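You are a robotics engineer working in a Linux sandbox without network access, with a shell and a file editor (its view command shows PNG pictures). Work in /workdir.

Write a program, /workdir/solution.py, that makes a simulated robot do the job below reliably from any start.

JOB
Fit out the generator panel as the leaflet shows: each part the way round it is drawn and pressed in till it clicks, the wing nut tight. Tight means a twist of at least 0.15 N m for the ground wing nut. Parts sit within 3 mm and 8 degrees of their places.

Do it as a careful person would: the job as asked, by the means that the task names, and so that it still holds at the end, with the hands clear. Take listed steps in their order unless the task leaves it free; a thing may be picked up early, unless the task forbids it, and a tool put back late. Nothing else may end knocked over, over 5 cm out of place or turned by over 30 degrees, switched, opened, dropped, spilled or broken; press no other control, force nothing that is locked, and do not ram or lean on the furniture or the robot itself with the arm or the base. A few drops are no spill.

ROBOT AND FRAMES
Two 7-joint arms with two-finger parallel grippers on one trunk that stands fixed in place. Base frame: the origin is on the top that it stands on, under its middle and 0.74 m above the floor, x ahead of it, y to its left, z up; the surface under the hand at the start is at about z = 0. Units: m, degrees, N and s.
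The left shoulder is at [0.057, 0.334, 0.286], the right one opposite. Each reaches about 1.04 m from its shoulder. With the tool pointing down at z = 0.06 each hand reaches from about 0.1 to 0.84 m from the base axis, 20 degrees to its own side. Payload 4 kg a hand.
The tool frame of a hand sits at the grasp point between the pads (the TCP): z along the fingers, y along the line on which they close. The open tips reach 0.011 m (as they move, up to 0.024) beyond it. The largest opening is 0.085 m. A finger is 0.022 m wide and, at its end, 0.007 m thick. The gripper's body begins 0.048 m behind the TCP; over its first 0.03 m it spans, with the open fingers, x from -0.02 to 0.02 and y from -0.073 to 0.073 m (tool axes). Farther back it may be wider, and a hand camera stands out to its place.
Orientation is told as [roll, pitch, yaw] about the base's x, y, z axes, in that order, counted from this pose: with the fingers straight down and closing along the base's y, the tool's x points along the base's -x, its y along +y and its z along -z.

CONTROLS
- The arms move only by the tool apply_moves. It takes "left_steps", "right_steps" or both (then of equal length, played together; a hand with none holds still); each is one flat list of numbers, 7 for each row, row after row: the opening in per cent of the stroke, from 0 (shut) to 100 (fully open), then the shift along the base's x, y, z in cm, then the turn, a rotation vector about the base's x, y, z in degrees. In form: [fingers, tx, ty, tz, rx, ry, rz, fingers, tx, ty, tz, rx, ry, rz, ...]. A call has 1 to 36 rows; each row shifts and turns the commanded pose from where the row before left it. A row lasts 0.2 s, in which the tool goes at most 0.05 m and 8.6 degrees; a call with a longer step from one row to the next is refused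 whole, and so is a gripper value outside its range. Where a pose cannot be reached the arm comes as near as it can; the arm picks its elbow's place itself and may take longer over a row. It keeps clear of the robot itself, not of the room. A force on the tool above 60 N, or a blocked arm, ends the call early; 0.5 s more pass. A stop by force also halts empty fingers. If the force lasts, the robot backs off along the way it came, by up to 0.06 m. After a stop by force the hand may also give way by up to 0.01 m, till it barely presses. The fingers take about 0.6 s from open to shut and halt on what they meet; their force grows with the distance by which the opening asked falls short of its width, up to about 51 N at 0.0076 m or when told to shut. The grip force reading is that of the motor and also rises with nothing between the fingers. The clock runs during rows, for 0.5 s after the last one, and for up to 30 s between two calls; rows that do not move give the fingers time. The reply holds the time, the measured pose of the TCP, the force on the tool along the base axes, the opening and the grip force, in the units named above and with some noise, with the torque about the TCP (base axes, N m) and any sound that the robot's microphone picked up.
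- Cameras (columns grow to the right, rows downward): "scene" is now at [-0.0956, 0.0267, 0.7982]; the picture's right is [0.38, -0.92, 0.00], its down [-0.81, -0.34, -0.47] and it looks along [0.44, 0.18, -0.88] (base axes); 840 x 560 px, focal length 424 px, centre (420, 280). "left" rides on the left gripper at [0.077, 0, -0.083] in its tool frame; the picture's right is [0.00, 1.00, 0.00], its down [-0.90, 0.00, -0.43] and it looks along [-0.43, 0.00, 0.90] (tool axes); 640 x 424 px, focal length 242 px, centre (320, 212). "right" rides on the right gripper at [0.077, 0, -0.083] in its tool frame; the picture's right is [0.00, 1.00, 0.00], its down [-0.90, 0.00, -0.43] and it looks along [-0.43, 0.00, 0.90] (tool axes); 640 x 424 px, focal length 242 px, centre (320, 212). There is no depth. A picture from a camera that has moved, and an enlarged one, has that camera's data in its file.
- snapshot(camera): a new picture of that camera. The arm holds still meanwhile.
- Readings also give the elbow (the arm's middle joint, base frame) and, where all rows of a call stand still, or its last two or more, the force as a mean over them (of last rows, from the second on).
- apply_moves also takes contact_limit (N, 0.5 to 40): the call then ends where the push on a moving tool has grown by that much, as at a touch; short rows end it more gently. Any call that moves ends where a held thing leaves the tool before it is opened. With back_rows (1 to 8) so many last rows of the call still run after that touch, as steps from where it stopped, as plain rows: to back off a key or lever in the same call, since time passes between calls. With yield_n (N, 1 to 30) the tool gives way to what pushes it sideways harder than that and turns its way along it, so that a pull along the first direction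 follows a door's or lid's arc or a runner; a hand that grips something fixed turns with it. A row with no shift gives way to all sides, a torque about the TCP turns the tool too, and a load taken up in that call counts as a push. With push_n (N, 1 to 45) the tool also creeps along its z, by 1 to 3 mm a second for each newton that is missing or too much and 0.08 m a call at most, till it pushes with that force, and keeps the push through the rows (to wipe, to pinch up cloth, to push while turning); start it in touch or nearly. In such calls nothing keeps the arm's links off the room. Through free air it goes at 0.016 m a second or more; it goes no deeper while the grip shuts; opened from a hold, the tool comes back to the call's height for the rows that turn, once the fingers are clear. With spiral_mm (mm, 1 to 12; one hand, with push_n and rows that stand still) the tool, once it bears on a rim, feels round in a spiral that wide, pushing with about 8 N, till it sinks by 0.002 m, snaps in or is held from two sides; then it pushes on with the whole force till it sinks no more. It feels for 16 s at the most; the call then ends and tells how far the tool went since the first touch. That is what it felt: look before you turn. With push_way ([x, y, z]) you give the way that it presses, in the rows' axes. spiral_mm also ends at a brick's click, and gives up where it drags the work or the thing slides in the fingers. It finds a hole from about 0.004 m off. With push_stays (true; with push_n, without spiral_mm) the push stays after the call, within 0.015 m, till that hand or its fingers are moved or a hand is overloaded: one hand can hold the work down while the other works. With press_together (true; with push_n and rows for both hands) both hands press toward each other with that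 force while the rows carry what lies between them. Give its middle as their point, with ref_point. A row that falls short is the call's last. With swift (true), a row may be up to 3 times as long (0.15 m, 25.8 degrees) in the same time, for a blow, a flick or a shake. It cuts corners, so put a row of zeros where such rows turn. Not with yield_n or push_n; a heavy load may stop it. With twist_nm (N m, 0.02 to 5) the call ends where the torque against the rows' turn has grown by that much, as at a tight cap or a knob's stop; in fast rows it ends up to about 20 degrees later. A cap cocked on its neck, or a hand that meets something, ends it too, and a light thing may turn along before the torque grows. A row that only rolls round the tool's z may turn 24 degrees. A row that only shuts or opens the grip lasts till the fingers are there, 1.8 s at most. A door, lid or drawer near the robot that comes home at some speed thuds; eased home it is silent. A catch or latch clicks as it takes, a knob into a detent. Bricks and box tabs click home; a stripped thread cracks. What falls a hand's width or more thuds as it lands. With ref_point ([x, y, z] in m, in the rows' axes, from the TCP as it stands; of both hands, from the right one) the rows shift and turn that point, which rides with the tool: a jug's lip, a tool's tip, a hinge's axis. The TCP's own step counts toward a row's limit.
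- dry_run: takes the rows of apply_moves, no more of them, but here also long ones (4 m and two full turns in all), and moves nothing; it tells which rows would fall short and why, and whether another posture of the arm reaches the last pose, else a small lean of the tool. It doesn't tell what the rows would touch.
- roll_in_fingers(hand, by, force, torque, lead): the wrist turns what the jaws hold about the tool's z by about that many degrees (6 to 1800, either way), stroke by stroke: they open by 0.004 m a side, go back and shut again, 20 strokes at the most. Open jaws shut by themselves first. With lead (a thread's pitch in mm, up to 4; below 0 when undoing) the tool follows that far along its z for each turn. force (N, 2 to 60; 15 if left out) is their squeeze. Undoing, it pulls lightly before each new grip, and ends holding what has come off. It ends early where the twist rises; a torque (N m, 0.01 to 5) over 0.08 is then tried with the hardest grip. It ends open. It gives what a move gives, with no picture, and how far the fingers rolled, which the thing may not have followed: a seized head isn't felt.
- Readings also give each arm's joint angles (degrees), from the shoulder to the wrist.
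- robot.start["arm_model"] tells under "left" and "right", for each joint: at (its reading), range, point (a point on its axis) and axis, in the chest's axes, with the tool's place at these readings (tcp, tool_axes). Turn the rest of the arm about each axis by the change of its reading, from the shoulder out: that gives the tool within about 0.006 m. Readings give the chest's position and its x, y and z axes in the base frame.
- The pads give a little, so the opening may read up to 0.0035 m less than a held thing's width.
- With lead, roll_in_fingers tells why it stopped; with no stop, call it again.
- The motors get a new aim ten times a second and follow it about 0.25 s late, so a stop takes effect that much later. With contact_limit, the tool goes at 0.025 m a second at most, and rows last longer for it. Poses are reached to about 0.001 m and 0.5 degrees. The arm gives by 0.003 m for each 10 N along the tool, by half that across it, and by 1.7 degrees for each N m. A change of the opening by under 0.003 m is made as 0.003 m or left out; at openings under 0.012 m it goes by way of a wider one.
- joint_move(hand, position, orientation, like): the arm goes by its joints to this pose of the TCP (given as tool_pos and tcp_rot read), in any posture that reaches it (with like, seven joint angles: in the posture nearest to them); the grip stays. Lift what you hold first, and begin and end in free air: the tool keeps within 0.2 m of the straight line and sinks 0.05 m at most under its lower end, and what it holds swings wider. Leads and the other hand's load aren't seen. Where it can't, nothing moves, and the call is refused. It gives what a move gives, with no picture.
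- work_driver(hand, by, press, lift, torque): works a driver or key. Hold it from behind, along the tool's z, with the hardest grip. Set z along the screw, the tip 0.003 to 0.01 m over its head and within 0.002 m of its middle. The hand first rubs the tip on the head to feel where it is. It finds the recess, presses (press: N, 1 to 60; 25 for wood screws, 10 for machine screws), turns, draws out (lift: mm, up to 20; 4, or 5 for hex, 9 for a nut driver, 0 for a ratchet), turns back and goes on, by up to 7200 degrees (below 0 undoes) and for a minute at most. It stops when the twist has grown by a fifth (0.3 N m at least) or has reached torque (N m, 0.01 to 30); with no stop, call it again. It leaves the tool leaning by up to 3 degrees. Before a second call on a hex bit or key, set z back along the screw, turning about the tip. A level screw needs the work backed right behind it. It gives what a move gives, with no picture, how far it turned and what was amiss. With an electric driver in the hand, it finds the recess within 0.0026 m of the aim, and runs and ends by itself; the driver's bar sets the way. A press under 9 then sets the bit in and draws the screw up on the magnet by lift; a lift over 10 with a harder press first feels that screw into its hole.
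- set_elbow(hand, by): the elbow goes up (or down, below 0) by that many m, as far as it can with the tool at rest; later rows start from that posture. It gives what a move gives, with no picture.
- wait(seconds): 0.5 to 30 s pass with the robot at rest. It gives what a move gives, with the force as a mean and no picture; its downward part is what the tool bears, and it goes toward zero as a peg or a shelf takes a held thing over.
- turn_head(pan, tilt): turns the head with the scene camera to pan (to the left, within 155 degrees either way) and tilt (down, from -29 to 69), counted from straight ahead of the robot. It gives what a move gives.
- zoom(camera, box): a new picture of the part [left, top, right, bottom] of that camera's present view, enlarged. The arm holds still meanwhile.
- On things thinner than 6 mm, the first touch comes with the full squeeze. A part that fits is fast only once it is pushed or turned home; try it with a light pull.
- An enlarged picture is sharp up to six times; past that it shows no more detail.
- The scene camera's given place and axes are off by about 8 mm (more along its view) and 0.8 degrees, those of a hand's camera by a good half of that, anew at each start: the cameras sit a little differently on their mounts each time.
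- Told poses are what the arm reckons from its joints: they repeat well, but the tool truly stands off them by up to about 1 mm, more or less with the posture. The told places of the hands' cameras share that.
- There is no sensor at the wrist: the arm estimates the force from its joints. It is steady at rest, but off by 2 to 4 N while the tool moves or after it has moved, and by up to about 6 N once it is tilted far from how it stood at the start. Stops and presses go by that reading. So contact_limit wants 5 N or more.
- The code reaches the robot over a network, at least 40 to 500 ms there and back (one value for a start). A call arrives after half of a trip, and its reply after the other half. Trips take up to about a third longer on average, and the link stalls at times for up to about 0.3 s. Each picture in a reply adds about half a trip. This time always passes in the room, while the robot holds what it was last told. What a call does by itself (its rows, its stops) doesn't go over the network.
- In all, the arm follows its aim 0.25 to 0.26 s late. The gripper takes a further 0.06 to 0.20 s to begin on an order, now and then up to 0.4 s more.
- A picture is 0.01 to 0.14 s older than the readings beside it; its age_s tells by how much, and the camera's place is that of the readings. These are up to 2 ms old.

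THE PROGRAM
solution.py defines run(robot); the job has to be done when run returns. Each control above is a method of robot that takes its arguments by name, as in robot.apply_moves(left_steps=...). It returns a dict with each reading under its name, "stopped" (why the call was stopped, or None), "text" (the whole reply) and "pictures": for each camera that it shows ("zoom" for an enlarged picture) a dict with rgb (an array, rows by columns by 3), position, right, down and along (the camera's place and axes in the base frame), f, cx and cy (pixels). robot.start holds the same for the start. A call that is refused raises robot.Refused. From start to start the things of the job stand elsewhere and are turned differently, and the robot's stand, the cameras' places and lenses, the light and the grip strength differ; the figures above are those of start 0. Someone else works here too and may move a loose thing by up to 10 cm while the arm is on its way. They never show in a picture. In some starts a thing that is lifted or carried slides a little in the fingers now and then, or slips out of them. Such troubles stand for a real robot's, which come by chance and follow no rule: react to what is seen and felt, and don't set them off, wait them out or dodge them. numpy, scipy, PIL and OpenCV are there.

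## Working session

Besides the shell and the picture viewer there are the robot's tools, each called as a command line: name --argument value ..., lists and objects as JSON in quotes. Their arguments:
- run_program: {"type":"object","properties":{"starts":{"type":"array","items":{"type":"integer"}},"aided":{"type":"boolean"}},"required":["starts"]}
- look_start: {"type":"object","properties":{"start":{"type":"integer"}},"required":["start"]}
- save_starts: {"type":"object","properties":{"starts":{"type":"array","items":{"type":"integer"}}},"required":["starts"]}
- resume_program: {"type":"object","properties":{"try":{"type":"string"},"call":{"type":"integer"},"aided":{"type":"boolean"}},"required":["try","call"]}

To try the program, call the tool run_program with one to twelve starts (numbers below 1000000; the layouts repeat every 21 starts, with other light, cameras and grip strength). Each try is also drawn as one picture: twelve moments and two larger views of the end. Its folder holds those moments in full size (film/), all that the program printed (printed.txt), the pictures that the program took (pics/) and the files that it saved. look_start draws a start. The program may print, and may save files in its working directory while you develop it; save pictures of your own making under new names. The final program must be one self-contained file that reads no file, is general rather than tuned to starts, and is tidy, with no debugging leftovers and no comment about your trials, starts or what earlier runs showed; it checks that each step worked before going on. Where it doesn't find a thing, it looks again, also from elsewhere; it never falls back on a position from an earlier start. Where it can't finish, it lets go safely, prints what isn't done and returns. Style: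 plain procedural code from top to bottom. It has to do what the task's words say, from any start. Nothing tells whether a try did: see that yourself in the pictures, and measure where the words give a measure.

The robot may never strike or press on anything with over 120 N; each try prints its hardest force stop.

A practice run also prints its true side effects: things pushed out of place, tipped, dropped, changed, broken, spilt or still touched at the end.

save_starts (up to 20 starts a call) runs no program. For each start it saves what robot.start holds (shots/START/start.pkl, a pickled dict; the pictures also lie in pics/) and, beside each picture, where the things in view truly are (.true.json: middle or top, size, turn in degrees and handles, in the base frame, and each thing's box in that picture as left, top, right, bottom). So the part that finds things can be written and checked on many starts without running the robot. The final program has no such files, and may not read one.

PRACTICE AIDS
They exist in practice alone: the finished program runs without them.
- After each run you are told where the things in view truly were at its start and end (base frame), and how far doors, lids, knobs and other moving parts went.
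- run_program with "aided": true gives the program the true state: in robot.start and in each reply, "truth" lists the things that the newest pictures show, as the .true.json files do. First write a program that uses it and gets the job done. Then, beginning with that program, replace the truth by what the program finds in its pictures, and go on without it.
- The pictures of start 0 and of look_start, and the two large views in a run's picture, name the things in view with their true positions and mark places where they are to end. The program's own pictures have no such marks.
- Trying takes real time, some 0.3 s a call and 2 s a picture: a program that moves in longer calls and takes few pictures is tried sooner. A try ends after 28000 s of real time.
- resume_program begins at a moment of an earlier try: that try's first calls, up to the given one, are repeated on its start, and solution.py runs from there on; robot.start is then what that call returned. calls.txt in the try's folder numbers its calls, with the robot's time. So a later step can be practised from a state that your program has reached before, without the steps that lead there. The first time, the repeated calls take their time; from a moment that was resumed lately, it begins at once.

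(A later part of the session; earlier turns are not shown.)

```bash
cd /workdir; cat dev/src/g_see.py
```

```text
# ---------------------------------------------------------------- finding the parts

def look(cell, camera, points=None):
    """A new view from a camera, enlarged round the points if any are given."""
    errors = cell["errors"][camera]
    if points is None:
        cell["wide"][camera] = view_of(ask(cell, "snapshot", camera=camera)["pictures"][camera], errors)
        return cell["wide"][camera]
    wide = cell["wide"][camera]
    told = wide["told"] if camera == "scene" else tool_of(cell, camera) @ CAMERA_MOUNT
    size = np.array(wide["image"].shape[1::-1])
    pixels = np.clip(project(dict(wide, pose=nudged(told, errors)), points), 0, size)
    half = size / 2 * np.clip((np.ptp(pixels, axis=0) / size).max(), 1 / 6, 0.95)
    middle = np.clip((pixels.min(0) + pixels.max(0)) / 2, half, size - half)
    box = np.round([*(middle - half), *(middle + half)]).astype(int).tolist()
    return view_of(ask(cell, "zoom", camera=camera, box=box)["pictures"]["zoom"], errors)


def around(point, reach):
    return point + reach * np.vstack([np.eye(3), -np.eye(3)])


def finger_pieces(tool, gap, margin):
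    inner, tip = gap / 2 / MM, tip_reach(gap) / MM
    pieces = [solid("dark", *[layer(oblong(40, 80), z) for z in (-47, -95)])]
    for side in (1, -1):
        pieces += [solid("dark", *[layer(oblong(22, 7, 0, side * (inner + 3.5)), z) for z in (tip, tip - 38)]),
                   solid("dark", *[layer(oblong(16, 7, 0, side * (inner + 10.5)), z) for z in (tip - 6, tip - 38)]),
                   solid("dark", layer(oblong(28, 32, 0, side * (inner + 16)), tip - 38),
                         layer(oblong(39, 60, 0, side * 45), -75))]
    return [placed(piece, tool, margin) for piece in pieces]


def screens_for(cell, camera, margin, without=None):
    """All that is known to stand in a camera's view."""
    screens = [*furniture(cell, margin / 2), *part_pieces(cell, margin, without)]
    for hand, arm in cell["arms"].items():
        links = arm_pieces(arm, joints_of(cell, hand), 2 * margin)
        screens += [column(arm, margin), *links[:2]]
        if hand == camera:
            screens += finger_pieces(tool_of(cell, hand), gap_of(cell, hand), margin / 2)
        else:
            screens += [links[2], hand_piece(tool_of(cell, hand), 2 * margin)]
    eye = cell["wide"]["scene"]["pose"][:3, 3] if camera == "scene" else (tool_of(cell, camera) @ CAMERA_MOUNT)[:3, 3]
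    return [screen for screen in screens if (screen["planes"] @ [*eye, 1]).max() > 0.01]


def screens_over_plate(cell, camera, without=None):
    """The same for a look at the plate, which does not screen what is on it."""
    inside = [*carry(cell["panel"], [0, 0, -38 * MM]), 1]
    return [screen for screen in screens_for(cell, camera, 1.5 * MM, without) if (screen["planes"] @ inside).max() > 0]


def on_work_top(cell, points):
    """Which points lie over the stretch of table on which parts are looked for."""
    x, y = np.moveaxis(carry(inverse(cell["panel"]), points)[..., :2], -1, 0)
    return (np.abs(x) < 0.68) & (y > -0.37) & (y < cell["wall"] - np.where(np.abs(x) < 0.52, 0.04, 0.2))


def gradients(image):
    """The picture's slopes to the right and downward, evened out between its light and dark places."""
    scale = 4 * np.sqrt(image.mean(2, keepdims=True) + 20)
    return [cv2.Sobel(image, cv2.CV_32F, *order) / scale for order in ((1, 0), (0, 1))]


def strange_places(cell, view, screens):
    """Places on the table that show edges all round which belong to nothing known, the plainest first."""
    right, down = gradients(view["image"])
    terms = np.stack([(right * right).sum(2), (down * down).sum(2), (right * down).sum(2)], -1)
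    power = terms[..., 0] + terms[..., 1]
    rows, columns = np.nonzero(power > 1.5)
    points = point_under(view, np.c_[columns, rows] + 0.5, 12 * MM)
    keep = on_work_top(cell, points) & (pixel_size(view, points) < 3.5 * MM)
    keep[keep] = ~screened(screens, view["pose"][:3, 3], point_under(view, np.c_[columns, rows][keep] + 0.5, 0))
    terms = (terms / (power[..., None] + 6))[rows[keep], columns[keep]] * pixel_size(view, points[keep])[:, None] / 3
    step = 4 * MM
    grid = level_grid(cell["panel"][:3, 3], 0.9, step, 12 * MM)
    sums = np.zeros(grid.shape)
    np.add.at(sums, tuple(np.round((points[keep] - grid[0, 0])[:, 1::-1] / step).astype(int).T), terms)
    xx, yy, xy = np.moveaxis(cv2.GaussianBlur(sums, (0, 0), 4) * 2 * np.pi * 4 ** 2, -1, 0)
    all_round = (xx + yy) / 2 - np.hypot((xx - yy) / 2, xy)
    peaks = (all_round > 9 * MM) & (all_round == ndimage.maximum_filter(all_round, 9))
    return grid[peaks][np.argsort(-all_round[peaks])]


def colours_agree(shape, pose, view, screens):
    """Whether each piece that shows has its own colour just inside its outline."""
    chosen = outline_points(shape, pose, view, screens)
    pixels, across = edge_profiles(shape, pose, view, chosen, 1)[:2]
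    inward = 1.2 * MM / pixel_size(view, pose[:3, 3])
    inside = sample(view["image"], (pixels - inward * across)[None])[0] + 8
    ground = view["image"][::4, ::4].reshape(-1, 3) + 8
    greyest = np.ptp(ground, axis=1) / ground.max(1) < 0.25
    grey = np.median(ground[greyest], axis=0) if greyest.mean() > 0.1 else np.full(3, ground.mean())
    for index, piece in enumerate(shape["pieces"]):
        own = shape["owner"][chosen] == index
        if shape["span"][chosen][own].sum() < 25 * MM:
            continue
        red, green, blue = np.percentile(inside[own] / grey, 70 if piece["colour"] == "pale" else 50, axis=0)
        if not {"warm": red > 1.6 * blue, "green": green > 1.25 * max(red, blue), "blue": blue > 1.4 * red,
                "dark": green < 0.8 and max(red, green, blue) < 2 * min(red, green, blue),
                "pale": min(red, blue) > 0.6, "any": True}[piece["colour"]]:
            return False
    return True


def settle(shape, pose, view, screens, doubt):
    """Fit a part that rests on a level top, from a pose that is up to `doubt` mm off."""
    spin = 0 if shape["alike"] == 0 and lean_of(pose[:3, 2]) % 179 < 1 else 2 + doubt
    return fit(shape, pose, view, [doubt, doubt, 0.4, 0, 0, spin], screens=screens)


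def shown_share(shape, pose, view, screens):
    """How much of a model's outline lies in the picture and is not screened."""
    unbounded = dict(view, centre=view["centre"] + 5000, image=np.empty((10000, 10000, 0)))
    shown, whole = outline_points(shape, pose, view, screens), outline_points(shape, pose, unbounded)
    return seen_spans(shape, pose, view, shown).sum() / max(seen_spans(shape, pose, view, whole).sum(), 1 * MM)


def recognise(view, place, names, screens, floor=0.0):
    """Which kind of part lies near this place, and how: its name and pose, or None."""
    scale = min(pixel_size(view, place) / MM, 1)
    right, down = gradients(cv2.resize(view["image"], None, fx=scale, fy=scale, interpolation=cv2.INTER_AREA))
    total, reach = (right ** 2 + down ** 2).sum(2) + 1e-6, 30
    maps = []
    for angle in np.arange(12) * np.pi / 12:
        power = ((right * np.float32(np.cos(angle)) + down * np.float32(np.sin(angle))) ** 2).sum(2)
        clear = cv2.dilate(power / (power + 3) * (power / total) ** 6, np.ones((3, 3)))
        maps.append(np.pad(cv2.GaussianBlur(clear, (0, 0), 0.8) - 0.45, reach))
    windows = np.lib.stride_tricks.sliding_window_view(np.array(maps), (2 * reach + 1,) * 2, axis=(1, 2))
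    guesses = []
    for name in names:
        shape = KINDS[name]
        for rest in shape["rests"]:
            alike = shape["alike"] if lean_of(rest[:3, 2]) % 179 < 1 else 1
            matches = []
            for yaw in np.arange(0, 360 / alike, 10) if alike else [0]:
                pose = turn(Z, yaw) @ rest
                pose[:3, 3] += [*(place - carry(pose, shape["middle"]))[:2], floor]
                chosen = outline_points(shape, pose, view)[::2]
                points = carry(pose, shape["points"][chosen])
                pixels = project(view, points)
                along = project(view, points + 0.1 * MM * shape["along"][chosen] @ pose[:3, :3].T) - pixels
                bins = np.round(np.arctan2(along[:, 0], -along[:, 1]) * 12 / np.pi).astype(int) % 12
                columns, rows = (pixels * scale).astype(int).T
                match = np.tensordot(np.float32(seen_spans(shape, pose, view, chosen)), windows[bins, rows, columns], 1)
                offset = (np.array(np.unravel_index(match.argmax(), match.shape))[::-1] - reach) / scale
                middle = carry(pose, shape["middle"])
                moved = point_under(view, project(view, middle) + offset, middle[2]) - middle
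                matches.append((match.max(), name, shift(*moved) @ pose))
            guesses += sorted(matches, key=lambda guess: -guess[0])[:2]
    best, found = 0, None
    for _, name, pose in sorted(guesses, key=lambda guess: -guess[0])[:14]:
        pose, met = settle(KINDS[name], pose, view, screens, 1.5)
        shown = seen_spans(KINDS[name], pose, view, outline_points(KINDS[name], pose, view, screens)).sum()
        worth = shown * (met - 0.45)
        if worth > best and met > 0.58 and shown_share(KINDS[name], pose, view, screens) > 0.6 \
                and colours_agree(KINDS[name], pose, view, screens):
            best, found = worth, (name, pose)
    return found


def middle_of(part):
    return carry(part["pose"], KINDS[part["name"]]["middle"])


def loose_parts(cell, name=None):
    return [part for part in cell["parts"] if part["state"] == "loose" and name in (None, part["name"])]


def missing_names(cell):
    """The kinds of which fewer are known than the leaflet lists."""
    return [name for name in KINDS
            if sum(part["name"] == name for part in cell["parts"]) < sum(step[0] == name for step in STEPS)]


def forget(cell, part):
    cell["last seen"][part["name"]] = middle_of(part)
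    cell["parts"] = [other for other in cell["parts"] if other is not part]


def examine(cell, camera, place, names):
    """Look closely at a place.  Note and return the part that lies there, if it is of one of these kinds."""
    def distance(part):
        return length((middle_of(part) - place)[:2])
    known = min([part for part in loose_parts(cell) if distance(part) < 0.04], key=distance, default=None)
    found = recognise(look(cell, camera, around(place, 0.06)), place, names, screens_for(cell, camera, 1 * MM, known))
    if found is None:
        return None
    part = dict(name=found[0], pose=found[1], state="loose")
    place = middle_of(part)
    for other in loose_parts(cell):
        if distance(other) < 0.015:
            forget(cell, other)
    if part["name"] not in missing_names(cell):
        forget(cell, min(loose_parts(cell, part["name"]), key=distance))
    cell["parts"].append(part)
    return part


def scan(cell, camera, view, near=None):
    """Examine whatever this view shows that is not accounted for."""
    tried = []
    for _ in range(24):
        margin = (7 if camera == "scene" else 5) * MM
        places = [place for place in strange_places(cell, view, screens_for(cell, camera, margin))
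                  if all(length(place - other) > 0.03 for other in tried)
                  and (near is None or length((place - near)[:2]) < 0.16)]
        names = sorted({*missing_names(cell), *[part["name"] for part in loose_parts(cell)]})
        if not places or not names or (near is None and not missing_names(cell)):
            return
        tried.append(places[0])
        examine(cell, camera, places[0], names)


def review(cell, hand, part):
    """Look again, from close by, at a part and at what lies round it.  Returns the part as now seen, or None."""
    place = middle_of(part)
    view = look(cell, hand)
    for other in loose_parts(cell):
        shape, screens = KINDS[other["name"]], screens_for(cell, hand, 1 * MM, other)
        if 0 < length(middle_of(other) - place) < 0.12 and shown_share(shape, other["pose"], view, screens) > 0.8:
            pose, met = settle(shape, other["pose"], view, screens, 3)
            if met > 0.6:
                other["pose"] = pose
    forget(cell, part)
    part = examine(cell, hand, place, [part["name"]])
    scan(cell, hand, view, place)
    return part


def lookouts(target, distances):
    """Tool poses from which the hand's camera has the target a little above the middle of its picture."""
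    poses = []
    for lean, bearings in ((0, [0]), (20, range(0, 360, 45)), (40, range(0, 360, 45))):
        for bearing, yaw, distance in itertools.product(bearings, range(0, 360, 45), distances):
            tool = turn(Z, bearing) @ turn(Y, lean) @ turn(Z, yaw) @ frame(POINTING_DOWN)
            sight = carry(CAMERA_MOUNT, unit([0, -0.3, 1]) * distance)
            poses.append(shift(*(target - carry(tool, sight))) @ tool)
    return np.array(poses)


def go_and_look_at(cell, target, hands, distances, extra_cost=None):
    """Bring a hand's camera to where it has a clear view of the target.  Returns that hand, or None."""
    tools = lookouts(target, distances)
    eyes = (tools @ CAMERA_MOUNT)[:, :3, 3]
    standing = [*furniture(cell, 1 * MM), *[column(arm, 15 * MM) for arm in cell["arms"].values()]]
    blocked = np.array([screened(standing, eye, target[None] + [0, 0, 5 * MM])[0] for eye in eyes])
    options = []
    for hand in hands:
        costs, joints = way_costs(cell, hand, [tools], hand_balls(WIDEST) + [0, 0, 0, 0.02],
                                  barriers_for(cell, hand, headroom=70 * MM))
        costs += np.where(blocked, np.inf, lean_of(unit(eyes - target)) / 25 + 5 * length(eyes - target))
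        costs += np.abs(joints - joints_of(cell, hand)).max(1) / 150 + (extra_cost(tools) if extra_cost else 0)
        options += [(costs[k], hand, tools[k], joints[k]) for k in np.argsort(costs)[:3] if np.isfinite(costs[k])]
    for _, hand, tool, joints in sorted(options, key=lambda option: option[0]):
        if travel(cell, hand, tool, joints):
            return hand
    return None


def search(cell, names, near):
    """Look over the table, with the head and then with the hands, until none of these kinds is missing."""
    unseen = level_grid(cell["panel"][:3, 3], 0.8, 0.02, 15 * MM).reshape(-1, 3)
    unseen = unseen[on_work_top(cell, unseen)]
    unseen = unseen[gaps_to(screens_for(cell, "scene", 0), np.c_[unseen, np.full(len(unseen), 0.01)][:, None]).min(0) > 0]
    worth = np.exp(-(length((unseen - near)[:, :2]) / 0.3) ** 2)
    for attempt in range(14):
        if not set(names) & set(missing_names(cell)):
            return True
        if attempt == 0:
            camera = "scene"
            for hand in HANDS:
                park(cell, hand)
        else:
            density = np.exp(-(length(unseen[:, None] - unseen) / 0.08) ** 2) @ worth
            target = unseen[(density * np.sqrt(worth)).argmax()]
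            worth[length(unseen - target) < 0.04] *= 0.3
            camera = go_and_look_at(cell, target, HANDS, (0.26, 0.34))
            if camera is None:
                continue
        view = look(cell, camera)
        scan(cell, camera, view)
        clear = ~screened(screens_for(cell, camera, 15 * MM), view["pose"][:3, 3], unseen)
        worth[in_picture(view, unseen, 15) & clear & (pixel_size(view, unseen) < 3 * MM)] *= 0.05
    return not set(names) & set(missing_names(cell))


# ---------------------------------------------------------------- the first look round

def survey_room(cell, view):
    """Note the leaflet and the wall as this view of the head shows them.  Tells whether it shows both."""
    leaflet, met = find_leaflet(view, cell["panel"])
    wall = find_wall(view, cell["panel"], leaflet)
    if met < 0.45 or wall is None:
        return False
    cell.update(leaflet=leaflet, wall=wall)
    return True


def find_work(cell):
    """Find the panel, the leaflet and the wall with the head, turning it if need be."""
    pan = cell["readings"]["head pan, tilt"][0]
    view = cell["wide"]["scene"]
    for turned in (0, -35, 35, -70, 70, -110, 110):
        if turned:
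            ask(cell, "turn_head", pan=float(np.clip(pan + turned, -150, 150)), tilt=58)
            view = look(cell, "scene")
        cell["panel"], met = find_panel(view)
        if met > 0.55 and survey_room(cell, view):
            return sight_plate(cell, "scene", view)
    return False


def sight_plate(cell, camera, view=None):
    """Measure the plate in a view, and improve what is known of it and of the cameras."""
    view = view or look(cell, camera, carry(cell["panel"], layer(oblong(430, 210), 0) * MM))
    screens = screens_over_plate(cell, camera)
    starts = [fit(shape, cell["panel"], view, [12, 12, 8, 1, 1, 1.5], screens=screens)[0] for shape in (PLATE, RIMS)]
    pose, met = max([fit(RIMS, start, view, [2, 2, 4, 1.5, 1.5, 0.5], screens=screens) for start in starts],
                    key=lambda found: found[1])
    points = RIMS["points"][outline_points(RIMS, pose, view, screens)]
    if met < 0.7 or len(points) < 120:
        return False
    points = points[::len(points) // 12]
    cell["sightings"] = [sighting for sighting in cell["sightings"] if not sighting[0] == camera == "scene"]
    cell["sightings"].append((camera, view["told"], points, unit(carry(inverse(view["pose"]) @ pose, points))))
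    panel, cell["errors"] = adjust_cameras(cell["sightings"], cell["panel"])
    cell.update(leaflet=panel @ inverse(cell["panel"]) @ cell["leaflet"], panel=panel)
    return True


def calibrate(cell, hand):
    """Look at the plate with a hand's camera, turned a different way each time.  Tells whether that worked."""
    taken, good = [], 0

    def likeness(tools):
        return sum(6 * np.maximum(tools[:, :3, 0] @ earlier[:3, 0] + 0.3, 0) ** 2 for earlier in taken)
    for _ in range(6):
        if go_and_look_at(cell, cell["panel"][:3, 3], [hand], (0.26, 0.32, 0.42), likeness):
            taken.append(tool_of(cell, hand))
            good += sight_plate(cell, hand)
        if good == 3:
            return True
    return good >= 2
```

```bash
cd /workdir; cat dev/src/h_grasp.py dev/src/i_work.py dev/src/z_run.py
```

```text
# ---------------------------------------------------------------- choosing how to take a part

HOVER = 70 * MM
PAD_HALF_WIDTH = 11 * MM
STROKE_TURNS = (50, 100, 150, 200)


def floor_under(pose, name):
    """The level plane on which a part rests in this pose, in the part's own frame."""
    return pose[2] - [0, 0, 0, carry(pose, KINDS[name]["corners"])[:, 2].min()]


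def grasps_for(name, floors, steepest):
    """Ways to hold a part by its flange with the fingertips clear of two planes, one at each end of the errand.

    Yields, for each width across the pads, the tool's poses in the part's frame and their costs."""
    shape = KINDS[name]
    groups = [(shape["width"][1], (0, 180)), (shape["width"][0], (90, 270))]
    if name == NUT:
        groups = groups[:1]
    elif len(shape["pieces"][0]["corners"]) > 32:
        groups = [(shape["width"][0], range(0, 360, 30))]
    centre = np.array([0, 0, shape["height"] / 2, 1])
    clearance = (2.5 if name == NUT else 1.5) * MM
    for width, bearings in groups:
        grasps, costs = [], []
        for bearing, pitch in itertools.product(bearings, range(-180, 180, 12)):
            axes = (turn(Z, bearing) @ frame(POINTING_DOWN) @ turn(Y, pitch))[:3, :3]
            sideways, closing, downward = (np.array(floors)[:, :3] @ axes).T
            leans = np.degrees(np.arccos(np.clip(-downward, -1, 1)))
            if (leans > steepest).any() or np.abs(closing).max() > 0.25:
                continue
            asides = np.array([0, -2.5, 2.5, -5, 5])[:, None] * MM
            room = floors @ centre + asides * sideways - clearance - np.abs(sideways) * PAD_HALF_WIDTH
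            depths = np.minimum(((room - np.abs(closing) * (width / 2 + 7 * MM)) / -downward).min(1), 6 * MM)
            best = (np.minimum(depths, 3 * MM) - 0.2 * np.abs(asides[:, 0])).argmax()
            if depths[best] > -1.7 * MM:
                grasps.append(frame(axes, centre[:3] + axes @ [asides[best, 0], 0, depths[best] - tip_reach(width)]))
                costs.append(leans @ [0.02, 0.06] + 300 * max(3 * MM - depths[best], 0))
        if grasps:
            yield width, np.array(grasps), np.array(costs)


def seats_for(cell, step):
    """All the poses in which the step's part sits as the leaflet draws it."""
    name, seat = step
    count = 12 if name == NUT else KINDS[name]["alike"] or 12
    return np.array([cell["panel"] @ shift(*np.multiply(seat, MM)) @ turn(Z, 360 * k / count) for k in range(count)])


def placing_costs(cell, hand, part, width, grasps, goals, turns=()):
    """The costs and first joints of setting the part down at each goal with each grasp, and then turning it."""
    tools = (goals[:, None] @ grasps).reshape(-1, 4, 4)
    way = from_above(tools, HOVER) + [tools @ turn(Z, angle) for angle in turns]
    costs, joints = way_costs(cell, hand, way, hand_balls(width + 8 * MM), barriers_for(cell, hand, part))
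    return costs.reshape(len(goals), -1), joints.reshape(len(goals), -1, 7)


def plan_errand(cell, hand, part, goals, floor, steepest, turns=()):
    """The easiest way for a hand to take a loose part to one of the goals; its cost is infinite if there is none."""
    plan = dict(cost=np.inf)
    barriers = barriers_for(cell, hand, part)
    for width, grasps, costs in grasps_for(part["name"], [floor_under(part["pose"], part["name"]), floor], [57, steepest]):
        taking, joints = way_costs(cell, hand, from_above(part["pose"] @ grasps, HOVER), hand_balls(width + 12 * MM), barriers)
        costs = costs + taking + length(joints - joints_of(cell, hand)) / 120
        able = np.isfinite(costs)
        if able.any():
            costs[able] += placing_costs(cell, hand, part, width, grasps[able], goals, turns)[0].min(0)
        best = costs.argmin()
        if costs[best] < plan["cost"]:
            plan = dict(cost=costs[best], hand=hand, part=part, width=width, grasp=grasps[best], joints=joints[best], goals=goals)
    return plan


def reach_costs(cell, hand, points, leans):
    """How awkward it is for a hand to come down on each of these points, turned as suits it best."""
    rotations = np.array([turn(Z, yaw) @ frame(POINTING_DOWN) @ turn(Y, lean) for yaw in range(0, 360, 90) for lean in leans])
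    tools = np.array([shift(*point) @ rotations @ shift(0, 0, -0.03) for point in points]).reshape(-1, 4, 4)
    costs = way_costs(cell, hand, from_above(tools, HOVER)[::3], hand_balls(0.05), barriers_for(cell, hand))[0]
    return costs.reshape(len(points), -1).min(1)


def free_spots(cell, hand, part, step):
    """A few clear places on the table that this hand reaches, and from which the step's seat is handy."""
    spots = level_grid(cell["panel"][:3, 3], 0.6, 0.04, 0).reshape(-1, 3)
    spots = spots[on_work_top(cell, spots) & (carry(inverse(cell["panel"]), spots)[:, 1] > -0.27)]
    standing = [*furniture(cell, 1 * MM), *part_pieces(cell, 0), *[column(arm, 0) for arm in cell["arms"].values()]]
    spots = spots[gaps_to(standing, np.c_[spots + 0.02 * Z, np.full(len(spots), 0.04)][:, None]).min(0) > 0.025]
    seat = seats_for(cell, step)[0][:3, 3] + 0.02 * Z
    reach = {each: reach_costs(cell, each, spots + 0.02 * Z, [0]) for each in HANDS}
    onward = np.min([reach[each] + reach_costs(cell, each, [seat], [0, -24, 24]) + (each != hand) for each in HANDS], axis=0)
    costs = reach[hand] + onward + 2 * length(spots - middle_of(part)) + 2 * length(spots - seat)
    return spots[np.argsort(costs)[:4]]


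def table_goals(spots, rest):
    return np.array([shift(*spot) @ turn(Z, yaw) @ rest for spot in spots for yaw in range(0, 360, 30)])


def plan_step(cell, step):
    """The easiest errand that furthers a step: a part straight to its seat, or else to a better place or pose."""
    def easiest(plans):
        return min(plans, key=lambda plan: plan["cost"])
    name = step[0]
    errands = list(itertools.product(HANDS, loose_parts(cell, name)))
    steepest, turns = (1, STROKE_TURNS) if name == NUT else (25, ())
    best = easiest([dict(plan_errand(cell, hand, part, seats_for(cell, step), [0, 0, 1, 0], steepest, turns), direct=True)
                    for hand, part in errands])
    for rest in KINDS[name]["rests"][:-1]:
        if best["cost"] < (18 if best["direct"] else np.inf):
            break
        plan = easiest([plan_errand(cell, hand, part, table_goals(free_spots(cell, hand, part, step), rest),
                                    floor_under(rest, name), 50) for hand, part in errands])
        best = easiest([best, dict(plan, cost=plan["cost"] + 9, direct=False)])
    return best if np.isfinite(best["cost"]) else None


# ---------------------------------------------------------------- handling a part

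def held_pose(cell, part):
    return tool_of(cell, part["hand"]) @ part["in_hand"]


def grips(cell, hand, width):
    return width - 5 * MM < gap_of(cell, hand) < width + 2.5 * MM


def still_held(cell, part):
    """Whether the part is still between the fingers.  If it is not, it counts as missing from now on."""
    part["pose"] = held_pose(cell, part)
    if gap_of(cell, part["hand"]) < 5 * MM:
        forget(cell, part)
        return False
    return True


def pick_up(cell, plan):
    """Come down on a part from above it, grip it and lift it.  Tells whether it came along."""
    hand, part, width = plan["hand"], plan["part"], plan["width"]
    target = part["pose"] @ plan["grasp"]
    set_fingers(cell, hand, width + 12 * MM)
    glide(cell, hand, shift(0, 0, 45 * MM) @ target)
    if glide(cell, hand, target, 5 * MM, contact_limit=10):
        set_fingers(cell, hand, 0)
        if grips(cell, hand, width):
            part.update(state="held", hand=hand, width=width, grasp=plan["grasp"], in_hand=inverse(plan["grasp"]))
        else:
            set_fingers(cell, hand, width + 12 * MM)
    lift(cell, hand, HOVER)
    return part["state"] == "held" and still_held(cell, part)


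def bring(cell, part, goals, turns=()):
    """Carry a held part to above the easiest of the goals.  Returns that goal, or None."""
    hand = part["hand"]
    costs, joints = (values[:, 0] for values in placing_costs(cell, hand, part, part["width"], part["grasp"][None], goals, turns))
    costs += length(joints - joints_of(cell, hand)) / 200
    for k in np.argsort(costs)[:4]:
        arrived = np.isfinite(costs[k]) and travel(cell, hand, shift(0, 0, HOVER) @ goals[k] @ part["grasp"], joints[k])
        if not still_held(cell, part):
            break
        if arrived:
            return goals[k]
    return None


def measure_in_hand(cell, part, view):
    """Note how the part sits between the fingers.  Tells whether the view shows that."""
    shape, tool = KINDS[part["name"]], tool_of(cell, part["hand"])
    fingers = finger_pieces(tool, gap_of(cell, part["hand"]), 0.5 * MM)
    pose, met = fit(shape, held_pose(cell, part), view, [1.5, 0.8, 1, 0.5, 1.5, 1], tool[:3, :3], fingers)
    slid, better = fit(shape, held_pose(cell, part), view, [5, 1, 5, 1.5, 10, 3], tool[:3, :3], fingers)
    if better > met + 0.06:
        pose, met = fit(shape, slid, view, [1.5, 0.8, 1.5, 0.5, 2, 1], tool[:3, :3], fingers)
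    if met > 0.5:
        part.update(pose=pose, in_hand=inverse(tool) @ pose)
    return met > 0.5


def let_go(cell, part, pose, state):
    set_fingers(cell, part["hand"], part["width"] + 8 * MM)
    part.update(pose=pose, state=state)


def set_down(cell, part, goals):
    """Stand a held part on the table in one of these poses.  Tells whether that was done."""
    hand = part["hand"]
    goal = bring(cell, part, goals)
    if goal is None:
        return False
    measure_in_hand(cell, part, look(cell, hand, around(middle_of(part), 0.04)))
    target = goal @ inverse(part["in_hand"])
    glide(cell, hand, shift(0, 0, 35 * MM) @ target)
    glide(cell, hand, target, 3 * MM, contact_limit=7)
    held = still_held(cell, part)
    let_go(cell, part, part["pose"], "loose")
    lift(cell, hand, HOVER)
    return held


def put_aside(cell, part, step):
    """Get a held part out of the hand and onto the table: on a clear spot if one can be reached."""
    spots = free_spots(cell, part["hand"], part, step)
    for rest in KINDS[part["name"]]["rests"]:
        if not still_held(cell, part) or set_down(cell, part, table_goals(spots, rest)) or part["state"] != "held":
            return
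    if still_held(cell, part):
        glide(cell, part["hand"], shift(0, 0, -part["pose"][2, 3]) @ tool_of(cell, part["hand"]), 5 * MM, contact_limit=7)
        let_go(cell, part, held_pose(cell, part), "loose")
        lift(cell, part["hand"], HOVER)


def fetch(cell, step):
    """Get a part for the step into a hand that can fit it.  Returns the part, or None."""
    name, seen = step[0], None
    for _ in range(14):
        if not loose_parts(cell, name):
            search(cell, [name], cell["last seen"].get(name, cell["panel"][:3, 3]))
        plan = plan_step(cell, step) if loose_parts(cell, name) else None
        if plan is None:
            return None
        hand, part = plan["hand"], plan["part"]
        hover, tool = shift(0, 0, HOVER) @ part["pose"] @ plan["grasp"], tool_of(cell, hand)
        if part is not seen or length((hover - tool)[:3, 3]) > 0.025 or length(rotation_between(tool, hover)) > 15:
            seen = review(cell, hand, part) if travel(cell, hand, hover, plan["joints"]) else None
            continue
        seen = None
        if pick_up(cell, plan):
            if plan["direct"]:
                return part
            if not set_down(cell, part, plan["goals"]) and part["state"] == "held":
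                put_aside(cell, part, step)
    return None


# ---------------------------------------------------------------- fitting a part

def press(cell, hand, force, rows, **options):
    """Push straight down with so many newtons, then take the push off again.  Returns the tool's pose under it."""
    play(cell, hand, still(rows), push_n=force, push_way=[0, 0, -1], **options)
    pressed = tool_of(cell, hand)
    play(cell, hand, [0.3 * MM * max(cell["readings"][f"{hand}_contact_force"][2], 0) * np.eye(6)[2]])
    return pressed


def aim(cell, part, goal):
    """Measure the held part and the plate round its seat in one view.  Returns the seat as this hand sees it."""
    hand = part["hand"]
    view = look(cell, hand, np.vstack([around(middle_of(part), 0.035), carry(goal, layer(circle(130), 0) * MM)]))
    measure_in_hand(cell, part, view)
    screens = [*part_pieces(cell, 1.5 * MM), placed(KINDS[part["name"]]["hull"], part["pose"], 1 * MM),
               *finger_pieces(tool_of(cell, hand), gap_of(cell, hand), 2 * MM)]
    plate, met = fit(PLATE, cell["panel"], view, [1.5, 1.5, 0.3, 0, 0, 0.15], screens=screens)
    return plate @ inverse(cell["panel"]) @ goal if met > 0.5 else goal


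def set_in(cell, part, step, seat):
    """Lower the held part into its hole or over the stud, feeling for it if need be.  Tells whether it went in."""
    hand, name = part["hand"], part["name"]
    entry = KINDS[name]["depth"] or STUD_HEIGHT - step[1][2] * MM
    target = seat @ inverse(part["in_hand"])
    glide(cell, hand, shift(0, 0, entry + 20 * MM) @ target)
    glide(cell, hand, shift(0, 0, entry + 3 * MM) @ target, 4 * MM, contact_limit=8)
    for options in ({}, dict(spiral_mm=3)):
        if not still_held(cell, part):
            return False
        if press(cell, hand, 8, 4 + int(entry / (3 * MM)), **options)[2, 3] - target[2, 3] < entry - (3 if name == NUT else 5) * MM:
            return still_held(cell, part)
    return False


def clicks_home(cell, hand):
    """Press down, harder each time, until a click is heard."""
    for force in (28, 45):
        if "snap" not in cell["heard"]:
            press(cell, hand, force, 8)
    return "snap" in cell["heard"]


def press_with_fingertips(cell, part):
    """Press a part that stands in its hole on the top of its flange, either side of any knob."""
    hand, shape = part["hand"], KINDS[part["name"]]
    axes = tool_of(cell, hand)[:3, :3]
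    gap = max(shape["knob"] @ np.abs(part["grasp"][:2, 1]) + 2.5 * MM, part["width"] - 16 * MM)
    lowest = [-PAD_HALF_WIDTH * np.clip(axes[2, 0] / 0.1, -1, 1), 0, tip_reach(gap)]
    target = frame(axes, carry(part["pose"], shape["height"] * Z) - axes @ lowest)
    set_fingers(cell, hand, gap)
    glide(cell, hand, shift(0, 0, 25 * MM) @ target)
    glide(cell, hand, shift(0, 0, 2 * MM) @ target, 3 * MM, contact_limit=8)
    clicked = clicks_home(cell, hand)
    lift(cell, hand, HOVER)
    return clicked


def sits_right(cell, part):
    """Whether the hand's camera shows the part where it was left."""
    shape, hand = KINDS[part["name"]], part["hand"]
    view = look(cell, hand, around(middle_of(part), 0.04))
    pose, met = fit(shape, part["pose"], view, [2, 2, 1, 0.5, 0.5, 2], screens=screens_for(cell, hand, 0.5 * MM, part)[4:])
    return met > 0.42 and length((pose - part["pose"])[:3, 3]) < 5 * MM


def twist_of(cell, hand):
    """The torque against a clockwise turn, as a mean of several readings."""
    return np.mean([ask(cell, "wait", seconds=0.5)[f"{hand}_wrist_torque"][2] for _ in range(5)])


def comes_tight(cell, hand):
    """Turn the nut on by a few degrees at a time.  Tells whether the twist rose well past what counts as tight."""
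    slack = np.clip(twist_of(cell, hand), -0.1, 0.08)
    for _ in range(8):
        play(cell, hand, [[0, 0, 0, 0, 0, -3], *still(1)])
        if twist_of(cell, hand) - slack > 0.28:
            return True
    return False


def tighten(cell, part, seat):
    """Run the nut down the stud by half turns, with a fresh grip for each.  Tells whether it came tight."""
    hand, start = part["hand"], shift(0, 0, THREAD_PITCH / 2) @ seat @ part["grasp"]

    def turned():
        local = inverse(start) @ tool_of(cell, hand)
        return (np.degrees(np.arctan2(local[1, 0], local[0, 0])) + 60) % 360 - 60
    for _ in range(22):
        set_fingers(cell, hand, 47 * MM)
        if turned() > 10:
            play(cell, hand, [[0, 0, 0, 0, 0, turned() / 10]] * 10)
        glide(cell, hand, start)
        set_fingers(cell, hand, 0)
        if not grips(cell, hand, part["width"]):
            return False
        for _ in range(5):
            rows = round((180 - turned()) / 7.5)
            if rows < 1 or not play(cell, hand, [[0, 0, -THREAD_PITCH / 48, 0, 0, -7.5]] * rows, twist_nm=0.27)["stopped"]:
                break
            if comes_tight(cell, hand):
                turn_made = turned()
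                part["pose"] = seat @ turn(Z, -turn_made)
                return True
    return False


def fit_held_part(cell, part, step):
    """Take a held part to its seat and make it fast there.  Tells whether that worked."""
    hand, name = part["hand"], part["name"]
    goal = bring(cell, part, seats_for(cell, step), STROKE_TURNS if name == NUT else ())
    cell["heard"] = ""
    for _ in range(3):
        if goal is None or not still_held(cell, part):
            return False
        seat = aim(cell, part, goal)
        if set_in(cell, part, step, seat):
            break
        glide(cell, hand, shift(0, 0, HOVER) @ goal @ part["grasp"])
    else:
        return False
    part["pose"] = seat
    fast = tighten(cell, part, seat) if name == NUT else not KINDS[name]["depth"] or clicks_home(cell, hand)
    let_go(cell, part, part["pose"], "fitted")
    lift(cell, hand, HOVER)
    in_place = sits_right(cell, part)
    if in_place and not fast and name != NUT:
        fast = press_with_fingertips(cell, part) or press_with_fingertips(cell, part)
    if not in_place and not (fast and name != STEPS[0][0]):
        forget(cell, part)
        return False
    return fast


def do_step(cell, step):
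    """Fit one part, with several tries.  Tells whether it is fitted."""
    for _ in range(6):
        part = fetch(cell, step)
        if part is None:
            return False
        if fit_held_part(cell, part, step):
            return True
        if any(part is other for other in cell["parts"]):
            if part["state"] == "fitted":
                return False
            put_aside(cell, part, step)
    return False


# ---------------------------------------------------------------- the job

def new_cell(robot):
    """What the program knows of the robot and the room; all that follows adds to it."""
    start = robot.start
    return {"robot": robot, "readings": dict(start), "heard": "", "arms": {hand: arm_of(start, hand) for hand in HANDS},
            "openings": dict.fromkeys(HANDS, WIDEST), "parked": {}, "parts": [], "last seen": {}, "sightings": [],
            "doubt": 10 * MM, "errors": {camera: np.zeros(6) for camera in start["pictures"]},
            "wide": {camera: view_of(picture, np.zeros(6)) for camera, picture in start["pictures"].items()}}


def run(robot):
    cell = new_cell(robot)
    if not (find_work(cell) and all(calibrate(cell, hand) for hand in HANDS)):
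        print("Not done: the panel could not be found and measured, so nothing is fitted.")
        return
    cell["doubt"] = 1 * MM
    for hand in HANDS:
        park(cell, hand)
    sight_plate(cell, "scene")
    survey_room(cell, look(cell, "scene"))
    search(cell, list(KINDS), cell["panel"][:3, 3])

    for number, step in enumerate(STEPS):
        if not do_step(cell, step):
            print("Not done:", ", ".join(name for name, _ in STEPS[number:]))
            break
    else:
        print("All parts are fitted.")
    for hand in HANDS:
        park(cell, hand)
```

```bash
cd /workdir; cat dev/sub.py dev/fake.py dev/t_plan.py dev/t_none.py dev/wv.py
```

```text
def sub(p,*pairs):
    p='/workdir/dev/'+p;s=open(p).read()
    for a,b in zip(pairs[::2],pairs[1::2]):
        assert s.count(a)==1,(p,a,s.count(a))
        s=s.replace(a,b)
    open(p,'w').write(s)
def swap(p,first,after,new):
    p='/workdir/dev/'+p;s=open(p).read()
    a=s.index(first);b=s.index(after,a+1) if after else len(s)
    open(p,'w').write(s[:a]+new+s[b:])
# kinematic stand-in for quick checks of the planning code
from common import *
import time
load(globals())
class Refused(Exception): pass
class Fake:
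    Refused=Refused
    def __init__(s,n):
        s.start=pickle.load(open(f'/workdir/shots/{n}/start.pkl','rb'));s.arms={h:arm_of(s.start,h) for h in HANDS};s.t=0;s.q={h:np.array(s.start[h+'_joint angles']) for h in HANDS}
    def joint_move(s,hand,position,orientation,like):
        s.t+=np.abs(np.array(like)-s.q[hand]).max()/30+1;s.q[hand]=np.array(like)
        return {'stopped':None,hand+'_tool_pos':position,hand+'_tcp_rot':orientation,hand+'_joint angles':like,'clock':s.t}
def newcell(n): return new_cell(Fake(n))
if __name__=='__main__':
  for n in map(int,sys.argv[1:]):
    cell=newcell(n);t=time.time();print(n,find_work(cell),cell['wall'],round(time.time()-t,1))
    for hand in HANDS:
        taken=[]
        def likeness(tools): return sum(6 * np.maximum(tools[:, :3, 0] @ e[:3, 0] + 0.3, 0) ** 2 for e in taken)
        for k in range(3):
            t=time.time();r=go_and_look_at(cell,cell['panel'][:3,3],[hand],(0.26,0.32,0.42),likeness);T=tool_of(cell,hand);taken.append(T)
            print('  ',r,joints_of(cell,hand).round(),T[:3,3].round(2),np.round(cell['readings'][hand+'_tcp_rot']),round(cell['robot'].t),round(time.time()-t,1))
    print('  ',[park(cell,h) for h in HANDS],{h:q[0] for h,q in cell['parked'].items()},round(cell['robot'].t))
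from fake import *
def truths(n):
    out=[]
    for m in (n%21,n%21+21):
        for f in glob.glob(f'/workdir/shots/{m}/pics/*.true.json'):
            for t in json.load(open(f))['things']:
                if t['name'] in KINDS and not any(length(np.array(t['centre'])-u['centre'])<0.02 for u in out): out.append(t)
    return out
def truepose(t):
    sh=KINDS[t['name']]
    for rest in sh['rests']:
        if abs(lean_of(rest[:3,2])-t['tilt'])>8 or (t['tilt']>5 and abs(rest[2,0])<0.5): continue
        T=turn(Z,t['yaw']-np.degrees(np.arctan2(rest[1,0],rest[0,0])))@rest
        T[:2,3]+=np.array(t['centre'][:2])-carry(T,sh['middle'])[:2]
        return T
def truecell(n):
    f=f'/workdir/tmp/room{n}.pkl';cell=newcell(n)
    if not os.path.exists(f):
        find_work(cell);P=pickle.load(open('/workdir/tmp/panels.pkl','rb'))[n]
        L=[t for t in json.load(open(f'/workdir/shots/{n}/pics/000_scene.true.json'))['things'] if 'leaflet' in t['name']][0]
        pickle.dump(dict(panel=P,wall=cell['wall'],leaflet=shift(*L['centre'][:2],0)@turn(Z,L['yaw'])@shift(0,-0.0965,0)),open(f,'wb'))
    cell.update(pickle.load(open(f,'rb')),doubt=MM)
    cell['parts']=[dict(name=t['name'],pose=truepose(t),state='loose') for t in truths(n)]
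    return cell
def pitch_of(g): return round(lean_of(-g[:3,2]))
if __name__=='__main__':
  for n in map(int,sys.argv[1:]):
    cell=truecell(n);t0=time.time()
    s=f'{n} park {[park(cell,h) for h in HANDS]} {[int(q[0]) for q in cell["parked"].values()]}:'
    for step in STEPS:
        if not loose_parts(cell,step[0]): s+=' -';continue
        s+=' '+step[0].split()[-2 if 'meter' in step[0] or 'outlet' in step[0] else -1][:4]+'='
        for k in range(3):
            plan=plan_step(cell,step)
            if plan is None: s+='NONE!!';break
            part=plan['part'];hand=plan['hand']
            ok=travel(cell,hand,shift(0,0,HOVER)@part['pose']@plan['grasp'],plan['joints'])
            part.update(state="held", hand=hand, width=plan['width'], grasp=plan["grasp"], in_hand=inverse(plan["grasp"]))
            cell['readings'][hand+'_finger_gap']=plan['width']
            g=bring(cell,part,plan['goals'],STROKE_TURNS if step[0]==NUT and plan['direct'] else ())
            s+='%s%d/%d%s%s%s'%(hand[0],plan['cost'],pitch_of(plan['grasp']),'' if ok else 'NOROUTE!!','NOBRING!!' if g is None else '','' if plan['direct'] else '>')
            part.update(pose=plan['goals'][0] if g is None else g,state='fitted' if plan['direct'] else 'loose')
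            if plan['direct']: break
    print(s,'sim',round(cell['robot'].t),'cpu',round(time.time()-t0),flush=True)
from t_plan import *
def why(cell,part,step):
    name=part['name'];print(name,(middle_of(part)*1000).round(),'panel frame',(carry(inverse(cell['panel']),middle_of(part))*1000).round(),'yaw',np.degrees(np.arctan2(part['pose'][1,0],part['pose'][0,0])).round(),'axis',part['pose'][:3,2].round(2))
    for hand in HANDS:
        arm=cell['arms'][hand];print('  ',hand,'dist',length((middle_of(part)-arm['shoulder'])[:2]).round(3))
        B=barriers_for(cell,hand,part)
        fl=floor_under(part['pose'],name)
        for width,grasps,costs in grasps_for(name,[fl,fl],[57,57]):
            tools=part['pose']@grasps;way=from_above(tools,HOVER)
            sp=np.array([postures(arm,t)[2] for t in way]).min(0).max(1)
            gaps=np.min([gaps_to(B,carry_balls(t,hand_balls(width+12*MM))) for t in way],0)
            c=way_costs(cell,hand,way,hand_balls(width+12*MM),B)[0]
            print('     w',round(width*1000),'n',len(grasps),'reach',(sp>0).sum(),'clear',(gaps.min(0)>0).sum(),'both',((sp>0)&(gaps.min(0)>0)).sum(),'ok',np.isfinite(c).sum(),'blockers',[(int(k),int(n)) for k,n in zip(*np.unique(gaps.argmin(0)[gaps.min(0)<=0],return_counts=True))],'best gap %.1f'%(gaps.min(0)[sp>0].max(initial=-1)*1000),'leans',sorted({int(lean_of(-t[:3,2]).round()) for t in tools[np.isfinite(c)]}))
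if __name__=='__main__':
  for a in sys.argv[1:]:
    n,key=a.split(':');n=int(n)
    cell=truecell(n)
    [park(cell,h) for h in HANDS];print('==',n,{h:q[0] for h,q in cell['parked'].items()},cell['panel'][:2,3].round(2),np.degrees(np.arctan2(cell['panel'][1,0],cell['panel'][0,0])).round(),cell['wall'])
    for step in STEPS:
        if key in step[0]:
            for part in loose_parts(cell,step[0]): why(cell,part,step)
            break
# helpers for the saved views
from common import *
load(globals())
def getw(run,n):
    d=pickle.load(open(f'/workdir/runs/{run}/w{n:03d}.pkl','rb'))
    v=dict(d['view']);rgb=cv2.imdecode(d['jpg'],1);v['rgb']=rgb;v['image']=cv2.GaussianBlur(rgb.astype(np.float32),(0,0),0.7)
    return v,d
if __name__=='__main__':
    ims=[];labs=[]
    for a in sys.argv[3:]:
        if '_' in a: run=a;continue
        v,d=getw(run,int(a))
        ims.append(overlay(globals(),v,[(KINDS[p['name']],p['pose']) for p in d['cell']['parts'] if p['state']!='held']) if os.environ.get('OV') else np.ascontiguousarray(v['rgb'][:,:,::-1]));labs.append(run[-9:]+' '+a+' '+d['camera'])
    mont(ims,int(sys.argv[1]),int(sys.argv[2]),'/workdir/tmp/m.png',labs)
```

```bash
cd /workdir/dev; (timeout 560 python3 t_plan.py 0 1 2 3 4 5 6 7 8 9 10 > ../tmp/pa.txt 2>&1 &) ; timeout 560 python3 t_plan.py 11 12 13 14 15 16 17 18 19 20 > ../tmp/pb.txt 2>&1; sleep 15; cat ../tmp/pa.txt ../tmp/pb.txt
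```

```text
0 park [True, True] [-150, -20]: coll=l19/36>r3/0 nut=r3/0 hour=l3/12 volt=l3/0 swit=l9/24 ligh=l3/0 ligh=l15/36>r2/0 squa=l6/24 squa=l6/12 brea=l11/24 brea=r13/96>r11/84>r10/84> roun=r1/0 port=r2/0 cap=r3/12 sim 180 cpu 21
1 park [True, True] [20, -60]: coll=r5/0 nut=l4/0 hour=l2/0 volt=l2/0 swit=r16/48>r3/0 ligh=r3/12 ligh=l3/0 squa=l2/0 squa=l3/0 brea=l8/24 brea=r9/24 roun=l5/24 port=r15/48>r2/0 cap=l3/0 sim 182 cpu 15
2 park [True, True] [20, -60]: coll=l4/0 nut=l18/24>l3/0 hour=r2/0 volt=l3/0 swit=r18/48>r3/0 ligh=l2/0 ligh=l2/0 squa=l2/0 squa=r2/0 brea=l9/24 brea=l15/48>l2/0 roun=r2/0 port=r1/0 cap=l4/0 sim 187 cpu 22
3 park [True, True] [-130, -30]: coll=l4/0 nut=l3/0 hour=l3/0 volt=l4/0 swit=l13/96>l10/84>l16/36> ligh=r5/24 - squa=l5/12 squa=l5/12 brea=r9/24 brea=l16/48>l3/0 roun=r2/0 port=l3/0 cap=l2/0 sim 195 cpu 18
4 park [True, True] [20, -60]: coll=l3/0 nut=r15/12>r4/0 hour=l2/0 volt=r4/0 swit=l15/48>l2/0 ligh=r2/0 ligh=l3/0 squa=l1/0 squa=r3/0NOROUTE!! brea=r15/48>r2/0 brea=r17/120>r15/36>r2/0 roun=r1/0 port=r2/0 cap=r3/12 sim 173 cpu 19
5 park [True, True] [-140, 40]: coll=r3/0 nut=r17/24>r4/0 hour=r4/12 volt=l4/12 swit=l15/48>l3/0 ligh=l3/0 ligh=l3/0 squa=l2/0 squa=l3/0 brea=l17/36NOROUTE!!>l3/0 brea=r13/84>l11/24 roun=r2/0 port=r2/0 cap=r3/12 sim 163 cpu 25
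6 park [True, True] [-130, 20]: coll=r3/0 nut=l6/0 hour=r2/0 volt=l3/0 swit=r13/84>l10/24 ligh=r3/0 ligh=r2/0 squa=l3/0 squa=l5/24 brea=l10/24 brea=r12/84>l12/24 roun=r3/12 port=r4/12 cap=r3/0 sim 209 cpu 19
7 park [True, True] [-140, -20]: coll=r4/0 nut=r4/0 hour=r3/12 volt=l4/12 - ligh=r4/12 ligh=l3/0 squa=l4/12 squa=l6/24 brea=l15/48>r3/0 brea=r16/48>r2/0 roun=r3/0 port=r3/12 cap=r2/0 sim 133 cpu 10
8 park [True, True] [-140, -20]: coll=r3/0 nut=r3/0 hour=l3/0 volt=l3/0 swit=l13/96>l17/48>l4/0 - ligh=l5/24 squa=l6/12 squa=r8/12 brea=r12/84>r10/84>r10/84> brea=r10/84>r10/84>r10/84> roun=r1/0 port=l3/0NOROUTE!! cap=l2/0 sim 149 cpu 43
9 park [True, True] [-60, 20]: coll=r3/0 nut=r16/24>r3/0 hour=l3/0 volt=l15/48>l2/0 swit=r9/24 ligh=r4/0 ligh=r5/24 squa=r3/0 squa=l7/24 brea=r13/84>l8/24 brea=r16/120NOROUTE!!>r9/24 roun=l4/12 port=r2/0 cap=l3/0 sim 201 cpu 28
10 park [True, True] [-150, -20]: coll=r3/0 nut=r5/0 hour=r6/12 volt=l5/0 swit=l11/84>l10/84>l10/84> ligh=l3/0 ligh=l3/0 squa=l6/24 squa=r4/0 brea=r17/48>r2/0 brea=r12/72>r16/36>r2/0 roun=l6/12 port=l2/0 cap=l3/0 sim 165 cpu 17
11 park [True, True] [-130, -20]: - nut=l4/0 hour=l4/0 volt=l6/24 swit=l11/84>l16/48>l4/12 ligh=l4/12 ligh=l3/0 squa=l6/24 squa=r7/12 brea=r18/48>r2/0 brea=r15/108>r9/24 roun=l6/12 port=l2/0 cap=l2/0 sim 171 cpu 20
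12 park [True, True] [-140, -20]: coll=r3/0 nut=r4/0 hour=l4/0 volt=l5/0 swit=l10/24 ligh=l3/0 ligh=l2/0 squa=l5/12 squa=r4/0 brea=r11/24NOROUTE!! brea=r11/84>l18/48>r2/0 roun=r3/12 port=l3/0 cap=l2/0 sim 184 cpu 14
13 park [True, True] [-140, -20]: coll=l4/0 nut=l4/0 hour=l3/0 volt=l4/0 swit=l17/48>l3/0 ligh=l3/0 ligh=l3/0 squa=l7/24 - brea=l17/48>r2/0 brea=r12/84>r8/24 roun=r2/0 port=r6/24 cap=r3/12 sim 139 cpu 13
14 park [True, True] [-140, -20]: coll=r3/0 nut=l5/0 hour=l3/0 volt=r5/12 swit=l9/24 ligh=l4/12 ligh=l2/0 squa=r4/12 squa=l6/12 brea=l10/24 brea=l13/84>l15/36>r2/0 roun=r3/12 port=r2/0 cap=r3/0 sim 188 cpu 12
15 park [True, True] [-160, -20]: coll=r4/0 nut=r3/0 hour=l4/0 volt=l4/0 swit=l9/24 ligh=l3/12 - squa=l4/12 squa=l6/12 brea=l13/84>l16/48>r4/0 brea=NONE!! roun=r2/0 port=r3/0 cap=r2/0 sim 131 cpu 19
16 park [True, True] [-140, -110]: coll=r4/0NOROUTE!!NOBRING!! nut=r5/0NOROUTE!!NOBRING!! hour=l3/0 volt=l2/0 swit=l7/24 ligh=l2/0 ligh=l4/12 squa=l3/0 squa=l5/0 brea=l10/24NOROUTE!! brea=l11/84>l10/84>l16/48> roun=r3/0NOROUTE!!NOBRING!! port=r3/0NOROUTE!!NOBRING!! cap=r3/0NOROUTE!!NOBRING!! sim 110 cpu 66
17 park [True, True] [20, -60]: coll=l4/0 nut=l16/24>l3/0 hour=l2/0 volt=l3/12 swit=l10/24 ligh=l2/0 ligh=r3/0 squa=l2/0 squa=l3/0 brea=l15/48>l2/0 brea=l14/84>l19/48>r2/0 roun=r1/0 port=l3/0 cap=l5/24 sim 167 cpu 19
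18 park [True, True] [-160, -20]: coll=r3/0 nut=r3/0 hour=l3/12 volt=l4/0 swit=l12/84>l16/48>l3/0 ligh=l5/24 ligh=l3/0 squa=l4/12 squa=l6/12 brea=r11/24NOROUTE!! brea=r16/48>r2/0 roun=r4/0 port=r2/0 cap=r2/0 sim 139 cpu 20
19 park [True, True] [-60, 20]: coll=r3/0 nut=l5/0 hour=l2/0 volt=l3/12 swit=l10/84>l10/84>l10/84> ligh=l4/24 ligh=l2/0 squa=l14/36>l2/0 squa=NONE!! brea=l10/24 brea=l12/84>r9/24 roun=l3/0 port=l3/12 cap=r2/0 sim 149 cpu 28
20 park [True, True] [20, -60]: coll=l4/0 nut=NONE!! hour=l3/0 volt=l3/0 swit=r17/48>r2/0 ligh=r2/0 ligh=r3/12 squa=l2/0 squa=l2/0 brea=r8/24 brea=l14/84>r9/24 roun=r2/0 port=r2/12 cap=l6/24 sim 159 cpu 20
```

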